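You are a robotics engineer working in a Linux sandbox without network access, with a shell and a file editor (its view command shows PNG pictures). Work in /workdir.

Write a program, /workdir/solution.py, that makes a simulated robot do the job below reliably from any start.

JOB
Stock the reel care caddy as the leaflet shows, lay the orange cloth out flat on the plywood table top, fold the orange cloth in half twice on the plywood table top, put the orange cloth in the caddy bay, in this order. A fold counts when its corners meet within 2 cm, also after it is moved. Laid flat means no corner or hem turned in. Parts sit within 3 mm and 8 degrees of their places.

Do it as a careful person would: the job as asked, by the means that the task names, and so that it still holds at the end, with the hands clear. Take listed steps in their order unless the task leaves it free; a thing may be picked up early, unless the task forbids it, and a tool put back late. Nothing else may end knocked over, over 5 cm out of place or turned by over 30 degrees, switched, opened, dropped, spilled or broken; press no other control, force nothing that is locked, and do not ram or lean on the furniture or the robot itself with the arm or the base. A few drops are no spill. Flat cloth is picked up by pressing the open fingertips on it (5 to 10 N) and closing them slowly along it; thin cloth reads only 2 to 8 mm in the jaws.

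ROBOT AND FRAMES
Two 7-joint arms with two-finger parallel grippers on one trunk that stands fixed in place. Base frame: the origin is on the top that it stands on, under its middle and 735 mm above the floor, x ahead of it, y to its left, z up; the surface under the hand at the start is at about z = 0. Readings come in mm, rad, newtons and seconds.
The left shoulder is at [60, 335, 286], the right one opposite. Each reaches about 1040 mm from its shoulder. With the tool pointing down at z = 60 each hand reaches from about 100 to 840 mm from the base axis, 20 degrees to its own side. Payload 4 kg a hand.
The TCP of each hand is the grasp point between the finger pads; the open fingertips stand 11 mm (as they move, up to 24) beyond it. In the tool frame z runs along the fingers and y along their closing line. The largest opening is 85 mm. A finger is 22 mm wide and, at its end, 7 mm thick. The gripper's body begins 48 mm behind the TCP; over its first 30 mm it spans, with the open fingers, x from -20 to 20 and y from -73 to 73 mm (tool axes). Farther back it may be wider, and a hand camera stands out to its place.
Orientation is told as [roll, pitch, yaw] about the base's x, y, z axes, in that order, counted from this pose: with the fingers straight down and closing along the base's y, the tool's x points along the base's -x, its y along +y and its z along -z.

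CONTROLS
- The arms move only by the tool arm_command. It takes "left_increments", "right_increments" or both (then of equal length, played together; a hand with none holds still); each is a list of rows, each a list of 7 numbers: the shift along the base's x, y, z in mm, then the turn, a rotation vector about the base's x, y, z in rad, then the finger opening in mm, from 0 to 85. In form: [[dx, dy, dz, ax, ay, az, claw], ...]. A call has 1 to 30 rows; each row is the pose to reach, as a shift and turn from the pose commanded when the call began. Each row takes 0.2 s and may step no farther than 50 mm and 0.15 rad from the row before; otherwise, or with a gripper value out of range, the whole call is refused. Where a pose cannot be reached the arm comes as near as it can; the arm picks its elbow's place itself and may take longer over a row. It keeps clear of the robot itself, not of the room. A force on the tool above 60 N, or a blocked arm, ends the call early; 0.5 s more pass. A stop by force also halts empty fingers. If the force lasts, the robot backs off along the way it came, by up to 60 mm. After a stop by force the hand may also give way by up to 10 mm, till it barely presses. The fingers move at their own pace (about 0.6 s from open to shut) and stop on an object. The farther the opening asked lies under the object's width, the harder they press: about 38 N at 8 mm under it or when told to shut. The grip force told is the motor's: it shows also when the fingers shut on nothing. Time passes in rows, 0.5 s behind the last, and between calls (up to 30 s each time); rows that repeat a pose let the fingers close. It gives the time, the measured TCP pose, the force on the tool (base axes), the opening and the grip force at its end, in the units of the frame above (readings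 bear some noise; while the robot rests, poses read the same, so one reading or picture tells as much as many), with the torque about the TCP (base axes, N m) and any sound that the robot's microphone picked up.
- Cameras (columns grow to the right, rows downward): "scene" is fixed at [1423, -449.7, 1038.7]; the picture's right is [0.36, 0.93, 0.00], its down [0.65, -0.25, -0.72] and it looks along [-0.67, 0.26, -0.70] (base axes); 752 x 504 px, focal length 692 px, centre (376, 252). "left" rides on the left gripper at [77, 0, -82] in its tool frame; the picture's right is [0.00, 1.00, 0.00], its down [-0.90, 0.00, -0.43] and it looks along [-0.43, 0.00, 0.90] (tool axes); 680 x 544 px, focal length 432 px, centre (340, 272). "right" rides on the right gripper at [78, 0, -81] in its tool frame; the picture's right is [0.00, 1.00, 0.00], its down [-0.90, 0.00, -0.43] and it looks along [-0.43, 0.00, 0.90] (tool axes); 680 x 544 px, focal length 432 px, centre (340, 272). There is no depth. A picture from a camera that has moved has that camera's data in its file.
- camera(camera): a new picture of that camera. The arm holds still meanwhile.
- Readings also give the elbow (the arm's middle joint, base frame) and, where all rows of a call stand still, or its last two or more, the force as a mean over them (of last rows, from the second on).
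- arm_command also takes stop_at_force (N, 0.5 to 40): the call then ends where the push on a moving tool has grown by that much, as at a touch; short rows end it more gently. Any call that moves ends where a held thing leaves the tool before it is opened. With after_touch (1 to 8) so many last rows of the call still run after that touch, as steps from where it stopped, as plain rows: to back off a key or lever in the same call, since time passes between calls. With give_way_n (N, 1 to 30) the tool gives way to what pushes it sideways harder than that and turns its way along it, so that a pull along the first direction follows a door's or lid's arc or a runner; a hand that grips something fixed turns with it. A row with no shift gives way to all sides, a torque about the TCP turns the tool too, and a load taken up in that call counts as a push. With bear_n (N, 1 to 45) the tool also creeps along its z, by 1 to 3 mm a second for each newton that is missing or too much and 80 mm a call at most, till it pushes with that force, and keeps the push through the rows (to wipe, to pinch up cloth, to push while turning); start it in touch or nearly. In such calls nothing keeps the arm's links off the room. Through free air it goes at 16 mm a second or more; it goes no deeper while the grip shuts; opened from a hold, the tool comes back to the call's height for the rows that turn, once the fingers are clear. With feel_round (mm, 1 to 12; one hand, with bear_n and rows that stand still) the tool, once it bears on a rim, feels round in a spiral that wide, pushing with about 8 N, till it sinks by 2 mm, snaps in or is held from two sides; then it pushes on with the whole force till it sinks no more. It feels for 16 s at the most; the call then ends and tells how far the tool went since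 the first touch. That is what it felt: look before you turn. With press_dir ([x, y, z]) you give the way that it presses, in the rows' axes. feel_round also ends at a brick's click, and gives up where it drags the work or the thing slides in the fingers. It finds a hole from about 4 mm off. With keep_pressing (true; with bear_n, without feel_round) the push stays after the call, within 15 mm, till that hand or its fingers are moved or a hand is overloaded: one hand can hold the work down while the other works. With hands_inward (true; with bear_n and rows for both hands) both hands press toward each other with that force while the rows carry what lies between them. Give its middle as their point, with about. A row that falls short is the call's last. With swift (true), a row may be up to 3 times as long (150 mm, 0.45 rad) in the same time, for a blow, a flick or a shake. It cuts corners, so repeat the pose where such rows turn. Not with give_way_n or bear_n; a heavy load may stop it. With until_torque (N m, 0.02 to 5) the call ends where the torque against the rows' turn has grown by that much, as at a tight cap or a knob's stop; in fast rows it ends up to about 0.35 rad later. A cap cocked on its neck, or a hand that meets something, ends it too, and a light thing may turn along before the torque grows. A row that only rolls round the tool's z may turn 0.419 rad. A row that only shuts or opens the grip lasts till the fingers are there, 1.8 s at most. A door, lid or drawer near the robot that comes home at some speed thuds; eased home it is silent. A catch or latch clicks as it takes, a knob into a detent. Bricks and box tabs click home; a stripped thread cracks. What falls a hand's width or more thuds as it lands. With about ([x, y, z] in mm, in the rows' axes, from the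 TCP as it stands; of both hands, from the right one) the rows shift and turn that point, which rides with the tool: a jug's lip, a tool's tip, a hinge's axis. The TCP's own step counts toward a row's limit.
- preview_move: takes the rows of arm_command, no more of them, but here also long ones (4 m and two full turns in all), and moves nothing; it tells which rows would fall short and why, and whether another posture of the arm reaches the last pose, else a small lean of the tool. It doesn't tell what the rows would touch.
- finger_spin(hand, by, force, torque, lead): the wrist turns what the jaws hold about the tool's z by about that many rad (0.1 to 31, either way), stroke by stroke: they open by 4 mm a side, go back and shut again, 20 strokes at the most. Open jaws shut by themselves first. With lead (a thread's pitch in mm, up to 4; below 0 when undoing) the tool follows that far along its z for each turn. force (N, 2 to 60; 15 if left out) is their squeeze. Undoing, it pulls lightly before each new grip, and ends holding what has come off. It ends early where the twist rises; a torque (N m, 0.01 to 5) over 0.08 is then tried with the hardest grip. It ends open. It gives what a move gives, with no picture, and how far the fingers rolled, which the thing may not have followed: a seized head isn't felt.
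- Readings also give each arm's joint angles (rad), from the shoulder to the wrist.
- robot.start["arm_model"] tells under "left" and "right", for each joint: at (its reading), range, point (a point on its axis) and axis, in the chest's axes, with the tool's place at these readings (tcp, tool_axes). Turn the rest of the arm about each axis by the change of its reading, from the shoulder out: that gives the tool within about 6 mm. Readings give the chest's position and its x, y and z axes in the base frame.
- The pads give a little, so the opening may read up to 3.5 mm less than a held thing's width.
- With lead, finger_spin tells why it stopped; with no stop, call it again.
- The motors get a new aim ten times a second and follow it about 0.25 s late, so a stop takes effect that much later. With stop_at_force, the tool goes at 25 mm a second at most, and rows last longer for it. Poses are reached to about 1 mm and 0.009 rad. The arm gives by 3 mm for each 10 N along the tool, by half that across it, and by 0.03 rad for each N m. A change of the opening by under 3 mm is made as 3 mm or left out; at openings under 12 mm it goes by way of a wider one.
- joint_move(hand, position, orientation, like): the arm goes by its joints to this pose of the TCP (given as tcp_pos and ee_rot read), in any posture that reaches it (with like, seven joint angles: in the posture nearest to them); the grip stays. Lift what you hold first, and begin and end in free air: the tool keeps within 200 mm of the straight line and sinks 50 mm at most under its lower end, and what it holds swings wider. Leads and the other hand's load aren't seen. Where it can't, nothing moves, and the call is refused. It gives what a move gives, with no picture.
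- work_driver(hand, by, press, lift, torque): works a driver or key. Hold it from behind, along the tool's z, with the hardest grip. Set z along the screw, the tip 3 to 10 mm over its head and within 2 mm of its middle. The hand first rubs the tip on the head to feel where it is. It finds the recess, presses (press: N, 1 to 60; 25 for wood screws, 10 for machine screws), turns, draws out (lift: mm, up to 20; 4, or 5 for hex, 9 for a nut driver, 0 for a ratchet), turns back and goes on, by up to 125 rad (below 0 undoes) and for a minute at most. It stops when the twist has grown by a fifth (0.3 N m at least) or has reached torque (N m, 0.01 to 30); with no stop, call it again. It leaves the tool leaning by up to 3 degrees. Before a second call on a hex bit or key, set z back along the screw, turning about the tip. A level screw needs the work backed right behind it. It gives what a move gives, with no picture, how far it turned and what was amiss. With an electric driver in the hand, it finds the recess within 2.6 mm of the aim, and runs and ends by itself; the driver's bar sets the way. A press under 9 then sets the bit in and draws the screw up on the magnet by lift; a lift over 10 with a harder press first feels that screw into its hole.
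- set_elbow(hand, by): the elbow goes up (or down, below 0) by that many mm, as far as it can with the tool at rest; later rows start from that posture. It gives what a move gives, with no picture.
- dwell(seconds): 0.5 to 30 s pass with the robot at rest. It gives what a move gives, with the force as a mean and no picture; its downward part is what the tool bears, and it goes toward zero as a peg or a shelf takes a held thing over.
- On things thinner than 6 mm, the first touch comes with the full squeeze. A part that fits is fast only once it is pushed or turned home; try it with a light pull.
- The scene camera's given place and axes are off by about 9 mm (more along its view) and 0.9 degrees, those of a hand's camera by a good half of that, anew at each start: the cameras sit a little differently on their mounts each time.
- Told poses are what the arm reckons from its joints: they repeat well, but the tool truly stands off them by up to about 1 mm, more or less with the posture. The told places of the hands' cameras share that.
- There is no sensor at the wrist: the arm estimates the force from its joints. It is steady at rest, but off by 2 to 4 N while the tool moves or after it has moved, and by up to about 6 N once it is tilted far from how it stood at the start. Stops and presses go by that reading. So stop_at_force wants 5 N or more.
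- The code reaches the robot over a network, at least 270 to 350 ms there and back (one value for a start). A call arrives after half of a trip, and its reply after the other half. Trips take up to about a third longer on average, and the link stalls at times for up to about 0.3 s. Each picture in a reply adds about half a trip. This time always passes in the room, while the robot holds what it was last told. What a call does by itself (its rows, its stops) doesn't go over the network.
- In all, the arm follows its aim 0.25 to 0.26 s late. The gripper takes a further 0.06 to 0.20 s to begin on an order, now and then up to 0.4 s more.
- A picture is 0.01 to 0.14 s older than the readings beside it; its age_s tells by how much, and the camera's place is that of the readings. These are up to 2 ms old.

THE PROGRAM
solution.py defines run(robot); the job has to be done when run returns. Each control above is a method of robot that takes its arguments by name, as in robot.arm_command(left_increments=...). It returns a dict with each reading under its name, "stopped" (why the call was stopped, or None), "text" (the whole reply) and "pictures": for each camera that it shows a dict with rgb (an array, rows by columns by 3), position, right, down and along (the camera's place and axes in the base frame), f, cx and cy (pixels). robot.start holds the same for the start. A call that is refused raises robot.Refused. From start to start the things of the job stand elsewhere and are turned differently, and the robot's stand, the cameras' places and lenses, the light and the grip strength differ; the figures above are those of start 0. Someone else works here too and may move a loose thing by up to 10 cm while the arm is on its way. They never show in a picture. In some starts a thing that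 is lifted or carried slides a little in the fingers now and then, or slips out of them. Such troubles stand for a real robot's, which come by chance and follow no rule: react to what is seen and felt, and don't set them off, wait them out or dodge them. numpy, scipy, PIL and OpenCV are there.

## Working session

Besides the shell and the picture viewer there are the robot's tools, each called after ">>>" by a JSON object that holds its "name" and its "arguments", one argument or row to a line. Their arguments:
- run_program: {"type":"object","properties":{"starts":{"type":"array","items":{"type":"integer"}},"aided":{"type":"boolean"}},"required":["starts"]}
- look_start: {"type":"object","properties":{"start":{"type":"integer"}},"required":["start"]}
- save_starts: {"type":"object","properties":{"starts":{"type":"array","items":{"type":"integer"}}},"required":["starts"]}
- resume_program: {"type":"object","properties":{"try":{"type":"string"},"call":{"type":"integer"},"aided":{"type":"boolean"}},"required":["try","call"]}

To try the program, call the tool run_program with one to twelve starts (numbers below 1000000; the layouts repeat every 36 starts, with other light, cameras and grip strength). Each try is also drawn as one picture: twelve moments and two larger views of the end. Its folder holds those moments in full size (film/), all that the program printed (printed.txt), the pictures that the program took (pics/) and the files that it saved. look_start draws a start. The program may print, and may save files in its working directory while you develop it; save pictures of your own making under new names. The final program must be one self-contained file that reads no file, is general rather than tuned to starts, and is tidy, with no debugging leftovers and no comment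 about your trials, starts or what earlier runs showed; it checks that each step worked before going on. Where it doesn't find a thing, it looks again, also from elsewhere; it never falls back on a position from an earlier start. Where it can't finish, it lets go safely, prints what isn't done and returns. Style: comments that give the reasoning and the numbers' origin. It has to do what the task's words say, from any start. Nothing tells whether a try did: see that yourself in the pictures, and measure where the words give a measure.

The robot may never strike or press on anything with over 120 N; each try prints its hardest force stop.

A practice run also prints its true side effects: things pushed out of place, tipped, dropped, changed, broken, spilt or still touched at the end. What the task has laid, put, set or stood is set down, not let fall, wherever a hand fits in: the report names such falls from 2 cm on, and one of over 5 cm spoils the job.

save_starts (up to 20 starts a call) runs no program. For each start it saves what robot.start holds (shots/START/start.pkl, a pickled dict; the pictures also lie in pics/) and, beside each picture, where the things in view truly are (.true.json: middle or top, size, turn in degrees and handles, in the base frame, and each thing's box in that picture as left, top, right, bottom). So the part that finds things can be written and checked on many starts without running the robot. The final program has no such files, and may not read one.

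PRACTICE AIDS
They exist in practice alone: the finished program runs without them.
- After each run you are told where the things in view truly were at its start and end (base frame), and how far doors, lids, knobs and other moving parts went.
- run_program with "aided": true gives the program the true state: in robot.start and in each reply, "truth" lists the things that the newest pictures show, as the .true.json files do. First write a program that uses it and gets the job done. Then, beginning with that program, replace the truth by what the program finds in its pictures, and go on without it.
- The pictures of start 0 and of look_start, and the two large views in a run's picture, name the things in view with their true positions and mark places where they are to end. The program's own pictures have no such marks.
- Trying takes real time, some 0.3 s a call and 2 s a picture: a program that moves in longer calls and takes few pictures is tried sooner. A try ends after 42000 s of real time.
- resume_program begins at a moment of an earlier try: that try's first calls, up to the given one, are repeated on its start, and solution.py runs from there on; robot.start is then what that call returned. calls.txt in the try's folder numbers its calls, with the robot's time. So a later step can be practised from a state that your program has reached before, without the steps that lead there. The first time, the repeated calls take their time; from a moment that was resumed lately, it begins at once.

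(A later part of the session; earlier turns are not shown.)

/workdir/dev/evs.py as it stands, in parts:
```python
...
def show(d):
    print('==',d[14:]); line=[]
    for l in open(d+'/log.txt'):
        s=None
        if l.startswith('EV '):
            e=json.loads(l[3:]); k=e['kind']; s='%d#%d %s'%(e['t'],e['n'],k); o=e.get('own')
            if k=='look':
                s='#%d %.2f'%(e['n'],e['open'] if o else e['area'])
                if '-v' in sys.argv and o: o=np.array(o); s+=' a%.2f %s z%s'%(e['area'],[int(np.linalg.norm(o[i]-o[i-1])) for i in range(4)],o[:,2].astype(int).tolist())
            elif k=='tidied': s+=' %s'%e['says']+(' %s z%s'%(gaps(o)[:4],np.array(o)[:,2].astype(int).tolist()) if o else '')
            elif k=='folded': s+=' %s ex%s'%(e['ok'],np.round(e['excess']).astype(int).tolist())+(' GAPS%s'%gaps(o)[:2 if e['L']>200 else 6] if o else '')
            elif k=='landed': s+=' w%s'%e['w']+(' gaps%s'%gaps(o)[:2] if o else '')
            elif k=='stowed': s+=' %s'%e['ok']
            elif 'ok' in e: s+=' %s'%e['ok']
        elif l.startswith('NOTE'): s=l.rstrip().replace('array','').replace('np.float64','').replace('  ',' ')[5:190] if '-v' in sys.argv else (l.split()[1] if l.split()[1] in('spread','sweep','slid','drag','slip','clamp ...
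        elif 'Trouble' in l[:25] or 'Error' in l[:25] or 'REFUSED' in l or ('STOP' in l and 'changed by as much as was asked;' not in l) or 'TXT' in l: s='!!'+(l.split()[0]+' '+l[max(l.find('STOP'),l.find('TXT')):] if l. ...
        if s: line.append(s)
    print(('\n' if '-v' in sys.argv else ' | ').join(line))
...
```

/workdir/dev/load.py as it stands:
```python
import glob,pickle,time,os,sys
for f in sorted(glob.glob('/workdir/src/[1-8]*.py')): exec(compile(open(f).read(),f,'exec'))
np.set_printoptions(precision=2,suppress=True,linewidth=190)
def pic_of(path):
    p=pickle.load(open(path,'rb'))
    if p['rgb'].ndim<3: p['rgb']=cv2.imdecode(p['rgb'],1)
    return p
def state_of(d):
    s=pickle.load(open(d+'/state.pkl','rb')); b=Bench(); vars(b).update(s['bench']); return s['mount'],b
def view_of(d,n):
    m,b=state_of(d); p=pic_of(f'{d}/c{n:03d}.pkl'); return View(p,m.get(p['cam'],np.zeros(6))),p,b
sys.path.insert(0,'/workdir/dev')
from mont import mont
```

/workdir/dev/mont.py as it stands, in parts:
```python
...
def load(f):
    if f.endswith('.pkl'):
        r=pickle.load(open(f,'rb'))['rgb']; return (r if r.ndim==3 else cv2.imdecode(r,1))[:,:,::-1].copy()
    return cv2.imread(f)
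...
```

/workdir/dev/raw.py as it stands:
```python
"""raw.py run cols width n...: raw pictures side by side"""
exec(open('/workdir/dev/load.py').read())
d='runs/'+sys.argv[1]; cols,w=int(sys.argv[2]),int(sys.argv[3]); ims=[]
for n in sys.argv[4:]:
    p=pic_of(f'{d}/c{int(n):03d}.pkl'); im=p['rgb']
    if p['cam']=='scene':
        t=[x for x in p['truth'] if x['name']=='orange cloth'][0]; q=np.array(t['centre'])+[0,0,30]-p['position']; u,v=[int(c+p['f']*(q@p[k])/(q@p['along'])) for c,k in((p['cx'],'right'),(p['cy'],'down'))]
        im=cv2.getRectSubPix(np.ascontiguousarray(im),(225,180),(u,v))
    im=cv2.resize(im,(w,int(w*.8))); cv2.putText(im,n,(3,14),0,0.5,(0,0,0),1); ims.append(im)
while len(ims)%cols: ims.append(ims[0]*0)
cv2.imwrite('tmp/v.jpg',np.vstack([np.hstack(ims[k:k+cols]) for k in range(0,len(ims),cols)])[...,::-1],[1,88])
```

```bash
cd /workdir; sh() { grep -A$3 -m1 "^  #$2 " runs/051_start$1/log.txt | grep -v "^EV" | sed 's/array//g; s/np.float64//g; s/; the commanded pose.*//; s/STOP: stopped in/STOP/; s/the force on the tool changed by as much as was asked/force/; s/out of reach, approached as far as the arm can//' | cut -c1-340; echo; }; sh 17 182 12; sh 9 151 20; grep -c "upper arm\|on something outside" runs/051_*/log.txt | tr '\n' ' '
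```

```text
  #182 434s/2037r   | l [790.5  39.2  94.4] F[0 3 0] w40.4 g0 q3,5,6,7 [ 0.1 -0.9  1.2  1.6] ez411 | r [ 775.8 -244.5   93.9] F[-1  0 -1] w39.6 g0 q3,5,6,7 [ 0.3 -0.5  1.4  1.6] ez442
  #183 435s/2044r   | l [790.3  39.   46.7] F[0 2 1] w40.4 g0 q3,5,6,7 [ 0.1 -0.9  1.2  1.6] ez381 | r [ 775.4 -242.4   47.6] F[ 0  2 -2] w39.6 g0 q3,5,6,7 [ 0.3 -0.5  1.4  1.6] ez408
  #184 437s/2057r   | l [790.6  39.4  30. ] F[0 3 0] w40.4 g0 q3,5,6,7 [ 0.1 -0.9  1.1  1.7] ez372 | r [ 775.6 -244.4   30. ] F[-1 -1 -1] w39.6 g0 q3,5,6,7 [ 0.3 -0.5  1.4  1.6] ez397
  #185 442s/2154r  {'bear_n': 8, 'press_dir': [0, 0, -1]} | l [789.6  39.2  26.2] F[2 2 8] w2.4 g26 q3,5,6,7 [ 0.1 -0.9  1.1  1.7] ez378 | r [ 779.4 -243.3   27.8] F[1 1 8] w2.0 g42 q3,5,6,7 [ 0.3 -0.5  1.4  1.6] ez396
  #186 443s/2180r   | l [786.4  39.1  30.8] F[0 2 0] w2.0 g26 q3,5,6,7 [ 0.1 -0.9  1.1  1.7] ez381 | r [ 775.7 -244.3   30. ] F[-1  3 -3] w2.0 g42 q3,5,6,7 [ 0.3 -0.5  1.4  1.6] ez395
NOTE pinch True [2.0, 2.0] [[790.25, 39.4, 24.65, -1.42, 0.11, -0.72, 40.0], [775.4, -243.6, 24.93, 1.51, 0.01, 0.24, 40.0]]
  #187 449s/2312r   | l [903.1 -21.7 189.8] F[-3  2  0] w2.0 g26 q3,5,6,7 [-0.5 -1.1 -0.   2.4] ez465 | r [ 972.9 -295.4  189.8] F[-1  0 -2] w2.0 g42 q3,5,6,7 [-0.1 -0.8  0.7  2.6] ez429
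  #188 450s/2340r dwell {'seconds': 0.5}
  #189 455s/2451r   | l [740.2 -56.3  62.1] F[ 0 -1  0] w2.0 g26 q3,5,6,7 [-1.1 -0.3 -0.8  2.2] ez332 | r [ 804.7 -338.    41.2] F[-1  1 -1] w2.0 g42 q3,5,6,7 [-0.5 -0.7  0.3  2.9] ez462 STOP row 16 (left hand): the arm was blocked (upper arm on something outside)
  #190 picture scene
  #191 459s/2533r   | l [903.4 -21.2 190.1] F[-2  2  1] w2.0 g25 q3,5,6,7 [-0.5 -1.  -0.   2.3] ez462 | r [ 973.1 -297.7  188.6] F[-1  0 -1] w2.0 g42 q3,5,6,7 [-0.4 -0.5  0.7  2.5] ez424
  #192 460s/2557r dwell {'seconds': 0.5}

  #151 picture right
NOTE spread -1.48 [(([ 829., -124.]), 49), (([ 615., -126.]), 19)] Lane(middle=([ 790., -230.,    0.]), heading=(-3.141592653589793), trail=([-0.,  1., -0.])) over 0.0
  #152 363s/1612r   | l [510.2 247.2 355.6] F[-2  0  2] w40.0 g0 q3,5,6,7 [-0.9  0.2  1.3 -0.1] ez687 | r [ 659.  -102.9  363.6] F[-1  0  0] w40.7 g0 q3,5,6,7 [-2.  -1.5 -1.9  3.1] ez476 TXT: right hand : row 6 (row 6: joint 7 at its end (1 is at the shoulder); short by 3.0 mm and 0.017 rad)
  #153 364s/1616r   | l [510.2 248.1 388.5] F[-1  0  2] w40.0 g0 q3,5,6,7 [-0.8  0.1  1.4 -0.1] ez689 | r [ 659.  -103.6  366. ] F[-1  1 -2] w40.7 g0 q3,5,6,7 [-2.  -1.5 -2.   3.1] ez474 TXT: right hand : row 1 (row 1: joint 7 at its end (1 is at the shoulder); short by 26.0 mm and 0.017 rad)
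  #154 367s/1626r joint_move  | l [379.8 400.  450.4] F[-1 -1  2] w40.0 g0 q3,5,6,7 [-0.  -0.   1.7  0.2] ez706
  #155 379s/1659r joint_move  | r [ 380.2 -400.   449.8] F[ 0  0 -1] w40.7 g0 q3,5,6,7 [-0.   0.   1.7  0.2] ez706
  #156 384s/1672r   | l [ 821.6 -116.9   93.8] F[-2  0 -2] w40.0 g0 q3,5,6,7 [-0.2  0.   0.5  0.3] ez440 | r [ 614.6 -125.7   93.3] F[ 0 -1  0] w40.7 g0 q3,5,6,7 [-0.4  0.3  1.1  1.4] ez552
  #157 385s/1685r   | l [ 820.8 -117.1   47.1] F[-2 -1  1] w40.0 g0 q3,5,6,7 [-0.2  0.   0.4  0.3] ez415 | r [ 614.3 -126.4   44.7] F[-2  1 -1] w40.7 g0 q3,5,6,7 [-0.3  0.3  1.   1.3] ez528
  #158 388s/1712r   | l [ 821.2 -117.7   30.4] F[-1  0  1] w40.0 g0 q3,5,6,7 [-0.2  0.   0.4  0.3] ez403 | r [ 616.2 -125.6   38. ] F[-3 -2 15] w41.1 g3 q3,5,6,7 [-0.3  0.3  1.   1.3] ez523
  #159 392s/1751r  {'bear_n': 8, 'press_dir': [0, 0, -1]} | l [ 815.5 -128.1   26.4] F[-1 -1  7] w2.4 g8 q3,5,6,7 [-0.2  0.   0.3  0.3] ez403 | r [ 633.2 -118.9   29.3] F[-2 -1  8] w10.3 g17 q3,5,6,7 [-0.3  0.3  1.   1.3] ez509
  #160 393s/1764r   | l [ 812.3 -127.8   28.9] F[-1 -2  1] w2.4 g8 q3,5,6,7 [-0.2  0.   0.3  0.3] ez407 | r [ 631.8 -119.4   36.3] F[-1  0  0] w9.9 g17 q3,5,6,7 [-0.3  0.3  1.   1.3] ez513
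NOTE pinch True [2.4, 9.9] [[821.27, -117.16, 24.65, -0.7, 0.56, -0.47, 40.0], [614.5, -125.92, 22.92, 1.91, 0.0, 0.0, 40.0]]
  #161 399s/1814r   | l [842.1  13.9 360.7] F[-1 -1  1] w2.4 g8 q3,5,6,7 [-0.2 -0.   0.9  0.3] ez556 | r [653.3   8.2 362.5] F[ 0  0 -1] w9.9 g16 q3,5,6,7 [-0.5  0.2  1.5  1.4] ez578
  #162 402s/1844r  {'stop_at_force': 6} | l [896.8  12.5 357.1] F[-6 -1  0] w2.4 g8 q3,5,6,7 [-0.2 -0.   0.6  0.3] ez543 | r [597.6   7.4 362.4] F[ 3 -1  0] w9.9 g17 q3,5,6,7 [-0.4  0.2  1.7  1.3] ez587 STOP row 4 (right hand): force
NOTE stretch 296
  #163 406s/1874r   | l [924.8 145.8 345. ] F[-2 -1  1] w2.4 g8 q3,5,6,7 [-0.2 -0.   0.7  0.5] ez541 | r [631.5 139.4 346.7] F[2 1 0] w9.9 g16 q3,5,6,7 [-0.5  0.2  1.3  1.2] ez576
  #164 407s/1886r dwell {'seconds': 0.5}
  #165 413s/1937r   | l [ 915.2 -150.9   54.3] F[-4 -2 -1] w2.4 g9 q3,5,6,7 [-0.5  0.1 -0.2  0.5] ez299 | r [ 640.1 -159.5   82.9] F[1 0 0] w9.9 g17 q3,5,6,7 [-0.4  0.3  1.   1.5] ez541 STOP row 26 (left hand): the arm was blocked (upper arm on something outside)
  #166 414s/1949r   | l [ 922.8 -151.2   77.7] F[-4 -4  2] w2.4 g8 q3,5,6,7 [-0.5  0.1 -0.2  0.5] ez307 | r [ 640.6 -158.4   76.1] F[ 1  0 -1] w9.9 g17 q3,5,6,7 [-0.4  0.3  1.   1.5] ez538

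runs/051_start0/log.txt:5 runs/051_start10/log.txt:0 runs/051_start13/log.txt:0 runs/051_start15/log.txt:0 runs/051_start17/log.txt:1 runs/051_start2/log.txt:0 runs/051_start22/log.txt:0 runs/051_start24/log.txt:0 runs/051_start28/log.txt:0 runs/051_start3/log.txt:0 runs/051_start31/log.txt:0 runs/051_start9/log.txt:1 
```

```bash
cd /workdir; python3 dev/raw.py 051_start17 2 752 190 194; python3 - <<'E'
import pickle,numpy as np
d=pickle.load(open('runs/051_start17/c190.pkl','rb'))
print([t for t in d['truth'] if 'leaf' in t['name']])
s=pickle.load(open('runs/051_start17/state.pkl','rb')); print(s['bench']['leaflet'])
s=pickle.load(open('runs/051_start9/state.pkl','rb')); print(s['bench']['leaflet'])
E
```

```text
[]
(np.float64(-400.0), np.float64(190.0), np.float64(175.0))
(np.float64(-400.0), np.float64(215.0), np.float64(160.0))
```

View /workdir/tmp/v.jpg

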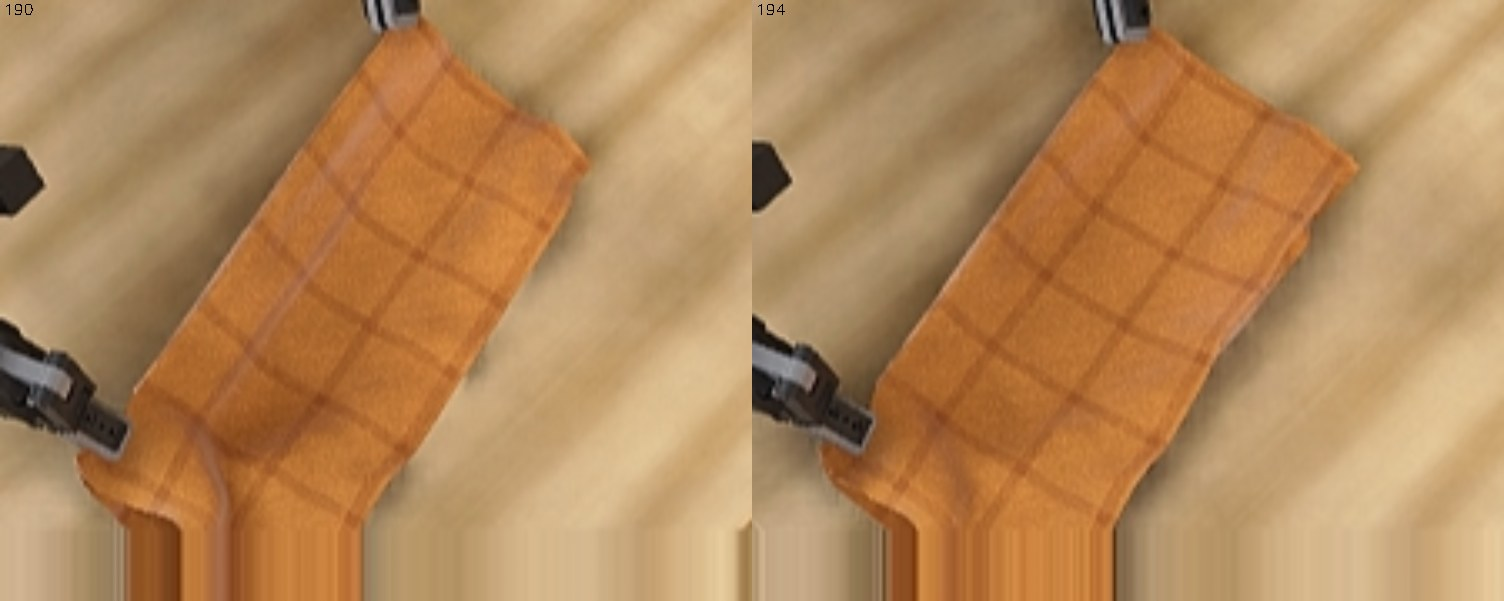

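```bash
cd /workdir; python3 - <<'E'
import pickle,numpy as np,cv2
ims=[]
for n in (190,194):
    d=pickle.load(open('runs/051_start17/c%d.pkl'%n,'rb')); ims.append(cv2.imdecode(d['rgb'],1)[...,::-1])
cv2.imwrite('tmp/v.jpg',np.hstack(ims))
import json,glob
for f in sorted(glob.glob('shots/*/*scene*.true.json'))[:4]:
    t=json.load(open(f)); t=t if isinstance(t,list) else t.get('things',t)
    print(f,[x for x in t if 'leaf' in x['name']])
E
```

```text
(no output)
```

View /workdir/tmp/v.jpg

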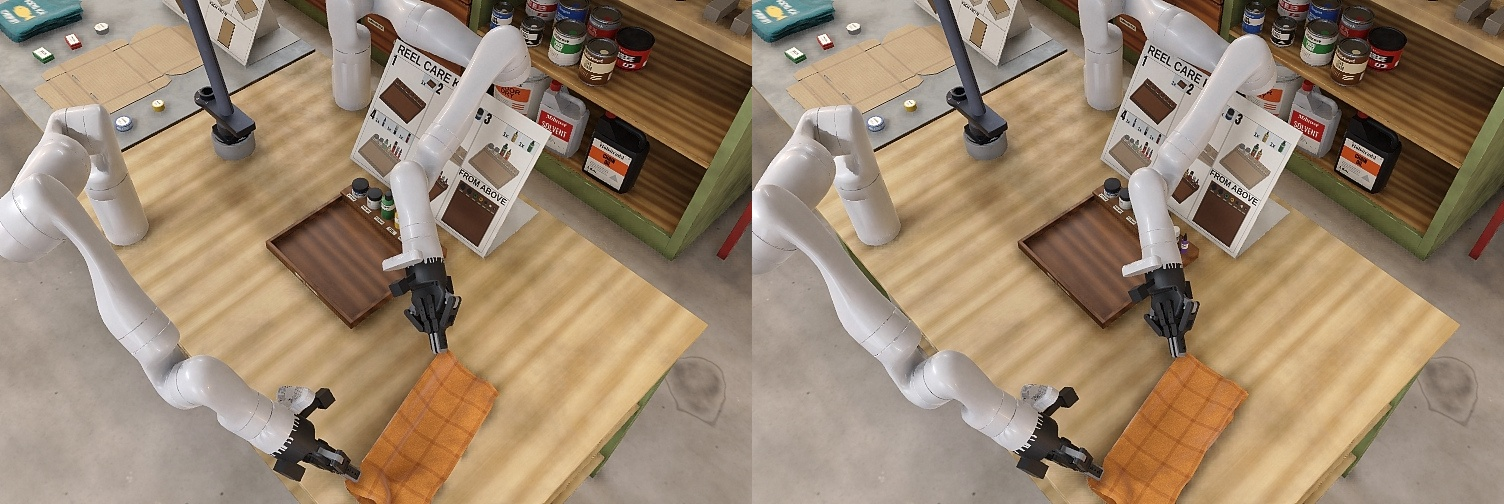

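```bash
cd /workdir; wc -l src/*; cat src/10_head.py src/20_view.py src/25_arms.py
```

```text
    80 src/10_head.py
    52 src/20_view.py
   175 src/25_arms.py
   136 src/30_caddy.py
   260 src/40_parts.py
   324 src/50_bench.py
   361 src/60_stock.py
   136 src/70_outline.py
   277 src/75_plan.py
   177 src/77_edge.py
   129 src/80_handling.py
   163 src/82_spread.py
   125 src/85_fold.py
    43 src/90_run.py
  2438 total
"""Stock the reel care caddy, spread the orange cloth, fold it twice and lay it in the bay.

Lengths are in mm and angles in rad unless a name says degrees. Caddy coordinates are
(u, v, z): from the caddy's middle, u along the rack toward its smallest hole, v toward
the rack and the leaflet behind it, z up from the table.
"""
import contextlib
import functools
import itertools
from collections import namedtuple

import cv2
import numpy as np
from scipy.ndimage import (binary_fill_holes, distance_transform_edt, gaussian_filter1d,
                           map_coordinates, maximum_filter1d)
from scipy.optimize import least_squares, minimize
from scipy.spatial.transform import Rotation as Rot

UP = np.array([0.0, 0.0, 1.0])
HANDS = ("left", "right")


class Trouble(Exception):
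    """A step can't be finished; the text says what is missing."""


def unit(v):
    v = np.asarray(v, float)
    return v / np.maximum(np.linalg.norm(v, axis=-1, keepdims=True), 1e-9)


def dist(a, b):
    return float(np.linalg.norm(np.asarray(a, float) - np.asarray(b, float)))


def at(p, z):
    """The point over p at the height z."""
    return np.array([p[0], p[1], z], float)


def heading(v):
    return float(np.arctan2(v[1], v[0]))


def toward(angle):
    return np.array([np.cos(angle), np.sin(angle), 0.0])


def wrap(angle, period=2 * np.pi):
    return (angle + period / 2) % period - period / 2


def turn(angle):
    c, s = np.cos(angle), np.sin(angle)
    return np.array([[c, -s, 0.0], [s, c, 0.0], [0.0, 0.0, 1.0]])


def to_base(pose, points):
    """Points of a frame that lies at pose (x, y, yaw) on the table, in the base frame."""
    return np.asarray(points, float) @ turn(pose[2]).T + at(pose, 0)


def from_base(pose, points):
    return (np.asarray(points, float) - at(pose, 0)) @ turn(pose[2])


def fit_line(points):
    """Middle, direction (from the first point to the last) and scatter of the points."""
    middle = points.mean(0)
    _, spread, axes = np.linalg.svd(points - middle, full_matrices=False)
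    return (middle, axes[0] * np.sign(axes[0] @ (points[-1] - points[0])),
            spread[1] / np.sqrt(len(points)))


def grid(centre, half, step, z):
    """Level grid of points: rows run along y, columns along x."""
    x, y = np.meshgrid(*(np.arange(-h, h + step / 2, step) for h in half))
    return np.stack([x + centre[0], y + centre[1], np.full(x.shape, float(z))], -1)


# ---------------------------------------------------------------------------- pictures

class View:
    """One picture of a hand camera. mount (shift, turn) corrects the camera's told place."""

    def __init__(self, picture, mount):
        self.rgb, self.f = picture["rgb"], picture["f"]
        self.middle = np.array([picture["cx"], picture["cy"]]) - 0.5
        axes = np.column_stack([picture[k] for k in ("right", "down", "along")])
        self.told = np.array(picture["position"], float), Rot.from_matrix(axes).as_matrix()
        self.place(mount)
        # In logarithms, light and colour cast are offsets and drop out of differences.
        self.log = np.log(cv2.GaussianBlur(self.rgb.astype(np.float32), (0, 0), 0.8) + 6)
        self.grey = self.log.mean(2)
        self.slopes = [cv2.Sobel(self.log, cv2.CV_32F, *order) / 8 for order in ((1, 0), (0, 1))]

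    def place(self, mount):
        p, R = self.told
        self.p, self.R = p + R @ mount[:3], R @ Rot.from_rotvec(mount[3:]).as_matrix()
        return self

    def project(self, points):
        q = (np.asarray(points, float) - self.p) @ self.R
        return self.middle + self.f * q[..., :2] / np.maximum(q[..., 2:], 1e-3)

    def on_level(self, pixels, z):
        """Where the rays through these pixels meet the level z."""
        flat = (np.asarray(pixels, float) - self.middle) / self.f
        ray = np.concatenate([flat, np.ones(flat.shape[:-1] + (1,))], -1) @ self.R.T
        return self.p + ray * (z - self.p[2]) / ray[..., 2:]

    def sees(self, pixels):
        """False outside the picture and behind the wide-open fingers and the palm."""
        u, v = pixels[..., 0], pixels[..., 1]
        height, width = self.grey.shape
        side, low = np.abs(u - self.middle[0]) / self.f, (v - self.middle[1]) / self.f
        fingers = (low > 0.07) & (side > 0.24) & (side < 0.43 + low) | (low > 0.58)
        return (u > 3) & (u < width - 4) & (v > 3) & (v < height - 4) & ~fingers

    def sample(self, image, pixels):
        flat = pixels.reshape(-1, 2).astype(np.float32)
        rows = np.resize(flat, (len(flat) // 1000 + 1, 1000, 2))   # remap wants a table
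        out = cv2.remap(image, rows, None, cv2.INTER_LINEAR, borderMode=cv2.BORDER_REPLICATE)
        out = out.reshape((-1,) + image.shape[2:])[:len(flat)]
        return out.reshape(pixels.shape[:-1] + image.shape[2:])

    def tones(self, reference):
        """Red over green, green over blue and brightness, each against a reference colour."""
        r, g, b = cv2.split(self.log - reference.astype(np.float32))
        return cv2.merge([r - g, g - b, (r + g + b) / 3])


# ---------------------------------------------------------------------------- the arms

# A pose is [x, y, z, facing, lean x, lean y, opening]: facing is the heading of the tool's
# x (the camera's side), lean the way and the angle that the fingers point off plumb.
SHOULDER = {"left": np.array([60.0, 335.0, 286.0]), "right": np.array([60.0, -335.0, 286.0])}
WRIST_BACK = 310.0      # from the TCP back to the wrist's centre, by the arm model
LONGEST = 712.0         # shoulder to wrist; the straight arm has 735 and is singular there
SHORTEST = 255.0        # the elbow's limit allows 243
CAMERA, CAMERA_PITCH = np.array([77.5, 0.0, -81.5]), 0.445
WIDE = 85.0
DOWN_AXES = np.diag([-1.0, 1.0, -1.0])   # the tool's axes at roll = pitch = yaw = 0


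def pose_at(p, facing, lean=(0, 0), opening=WIDE):
    return np.array([p[0], p[1], p[2], facing, lean[0], lean[1], opening], float)


def changed(pose, z=None, opening=None, by=(0, 0, 0)):
    pose = pose + [*by, 0, 0, 0, 0]
    pose[2] = pose[2] if z is None else z
    pose[6] = pose[6] if opening is None else opening
    return pose


def leaning(pose):
    return cv2.Rodrigues(np.array([pose[5], -pose[4], 0.0]))[0]


def axes_of(pose):
    c, s = np.cos(pose[3]), np.sin(pose[3])
    return leaning(pose) @ np.array([[c, s, 0.0], [s, -c, 0.0], [0.0, 0.0, -1.0]])


def pose_of(p, R, opening):
    """The pose that has the tool's axes R."""
    pose = pose_at(p, 0, unit(R[:2, 2]) * np.arccos(np.clip(-R[2, 2], -1, 1)), opening)
    pose[3] = heading(leaning(pose).T @ R[:, 0])
    return pose


def wrist_of(pose):
    return pose[:3] - WRIST_BACK * axes_of(pose)[:, 2]


def tip_drop(pose):
    """How far the fingertips' lowest corner lies under the TCP; they advance as they close."""
    x, y, z = axes_of(pose)[2]
    return -z * (24 - 13 * (max(pose[6] - 10, 0) / 75) ** 2) + 11 * abs(x) + (pose[6] / 2 + 7) * abs(y)


def outward(hand, p):
    """Level direction from the hand's shoulder to the point."""
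    return unit(at(p[:3] - SHOULDER[hand], 0))


def least_lean(hand, p, way):
    """The least lean toward way that keeps the wrist in reach (cosine rule); inf if none does."""
    d = p[:3] - SHOULDER[hand]
    need = (d @ d + WRIST_BACK ** 2 - LONGEST ** 2) / (2 * WRIST_BACK)
    most = np.hypot(d @ way, d[2])
    if need > most:
        return np.inf
    return max(0.0, np.arcsin(max(need / most, -1.0)) - np.arctan2(-d[2], d @ way))


def reaching(hand, pose):
    """The pose, leaning away from the shoulder by as much more as the arm needs to get there."""
    way = outward(hand, pose)
    for extra in np.arange(0, 1.3, 0.02):
        tried = pose + [0, 0, 0, 0, *(extra * way[:2]), 0]
        if dist(wrist_of(tried), SHOULDER[hand]) <= LONGEST + 0.5:
            break
    return tried


def unwound(hand, poses):
    """The poses with their facings counted from the far side: the last joint has its stop where
    the camera faces the shoulder, so the hand must never turn past there."""
    poses = np.array(poses)
    out = np.array([heading(outward(hand, pose)) for pose in poses])
    poses[:, 3] = out + wrap(poses[:, 3] - out)
    return poses


def parking(hand):
    return pose_at((380, np.sign(SHOULDER[hand][1]) * 400, 450), 0)


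class Rig:
    """Both arms and their cameras, moved by absolute poses."""

    def __init__(self, robot):
        self.robot, self.read = robot, robot.start
        self.opening = dict.fromkeys(HANDS, WIDE)
        self.mount = {hand: np.zeros(6) for hand in HANDS}

    def width(self, hand):
        return self.read[hand + "_gripper_width"]

    def force(self, hand):
        return np.array(self.read[hand + "_force"], float)

    def pose(self, hand):
        R = Rot.from_euler("xyz", self.read[hand + "_ee_rot"]).as_matrix() @ DOWN_AXES
        return pose_of(self.read[hand + "_tcp_pos"], R, self.opening[hand])

    def note(self, reply):
        self.read = {**self.read, **reply}
        return reply["stopped"]

    def move(self, ways, step=45.0, **options):
        """Pass through each hand's poses, in step with the other; gives why it stopped."""
        # One more row at the end lets the arm come to rest before it is read.
        knots = {hand: unwound(hand, [self.pose(hand), *way, way[-1]]) for hand, way in ways.items()}
        counts = 1
        for knot in knots.values():
            change = np.diff(knot, axis=0)
            angle = np.abs(change[:, 3]) + np.linalg.norm(change[:, 4:6], axis=1)
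            shift = np.linalg.norm(change[:, :3], axis=1)
            counts = np.maximum(counts, np.ceil(np.maximum(shift / step, angle / 0.13)))
        rows = {hand: [changed(a + (b - a) * (k + 1) / n, opening=b[6])
                       for a, b, n in zip(knot, knot[1:], counts) for k in range(int(n))]
                for hand, knot in knots.items()}
        for first in range(0, int(counts.sum()), 30):
            call, openings = {}, dict(self.opening)
            for hand, poses in rows.items():
                now, poses = self.pose(hand), poses[first:first + 30]
                call[hand + "_increments"] = [
                    [*(pose[:3] - now[:3]).tolist(),
                     *Rot.from_matrix(axes_of(pose) @ axes_of(now).T).as_rotvec().tolist(),
                     float(pose[6])] for pose in poses]
                self.opening[hand] = poses[-1][6]
            try:
                stopped = self.note(self.robot.arm_command(**call, **options))
            except self.robot.Refused as refusal:   # the call before has fallen short
                self.opening = openings
                return str(refusal)
            if stopped:
                return stopped
        return None

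    def go(self, hand, *poses, **options):
        return self.move({hand: poses}, **options)

    def feel_down(self, hand, pose, force):
        """Go to the pose till something is touched; True if it was reached."""
        # The force is reckoned from the joints and jumps at times: a real touch stops it twice.
        return not (self.go(hand, pose, stop_at_force=force)
                    and (self.force(hand)[2] > 5 or self.go(hand, pose, stop_at_force=force)))

    def unwind(self, hand):
        """Park by the joints, with the elbow up and the wrist in the middle of its range."""
        pose = parking(hand)
        angles = Rot.from_matrix(axes_of(pose) @ DOWN_AXES).as_euler("xyz")
        # It is refused while the other arm is in the way.
        with contextlib.suppress(self.robot.Refused):
            self.note(self.robot.joint_move(hand=hand, position=pose[:3].tolist(),
                                            orientation=angles.tolist(),
                                            like=[0, 0.3, 0, 1.3, 0, 1.4, 0]))

    def raise_elbow(self, hand, height):
        sunk = height - self.read[hand + "_elbow"][2]
        if sunk > 30:
            with contextlib.suppress(self.robot.Refused):
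                self.note(self.robot.set_elbow(hand=hand, by=float(sunk)))

    def wait(self, seconds):
        self.note(self.robot.dwell(seconds=seconds))

    def look(self, hand):
        reply = self.robot.camera(camera=hand)
        self.note(reply)
        return View(reply["pictures"][hand], self.mount[hand])
```

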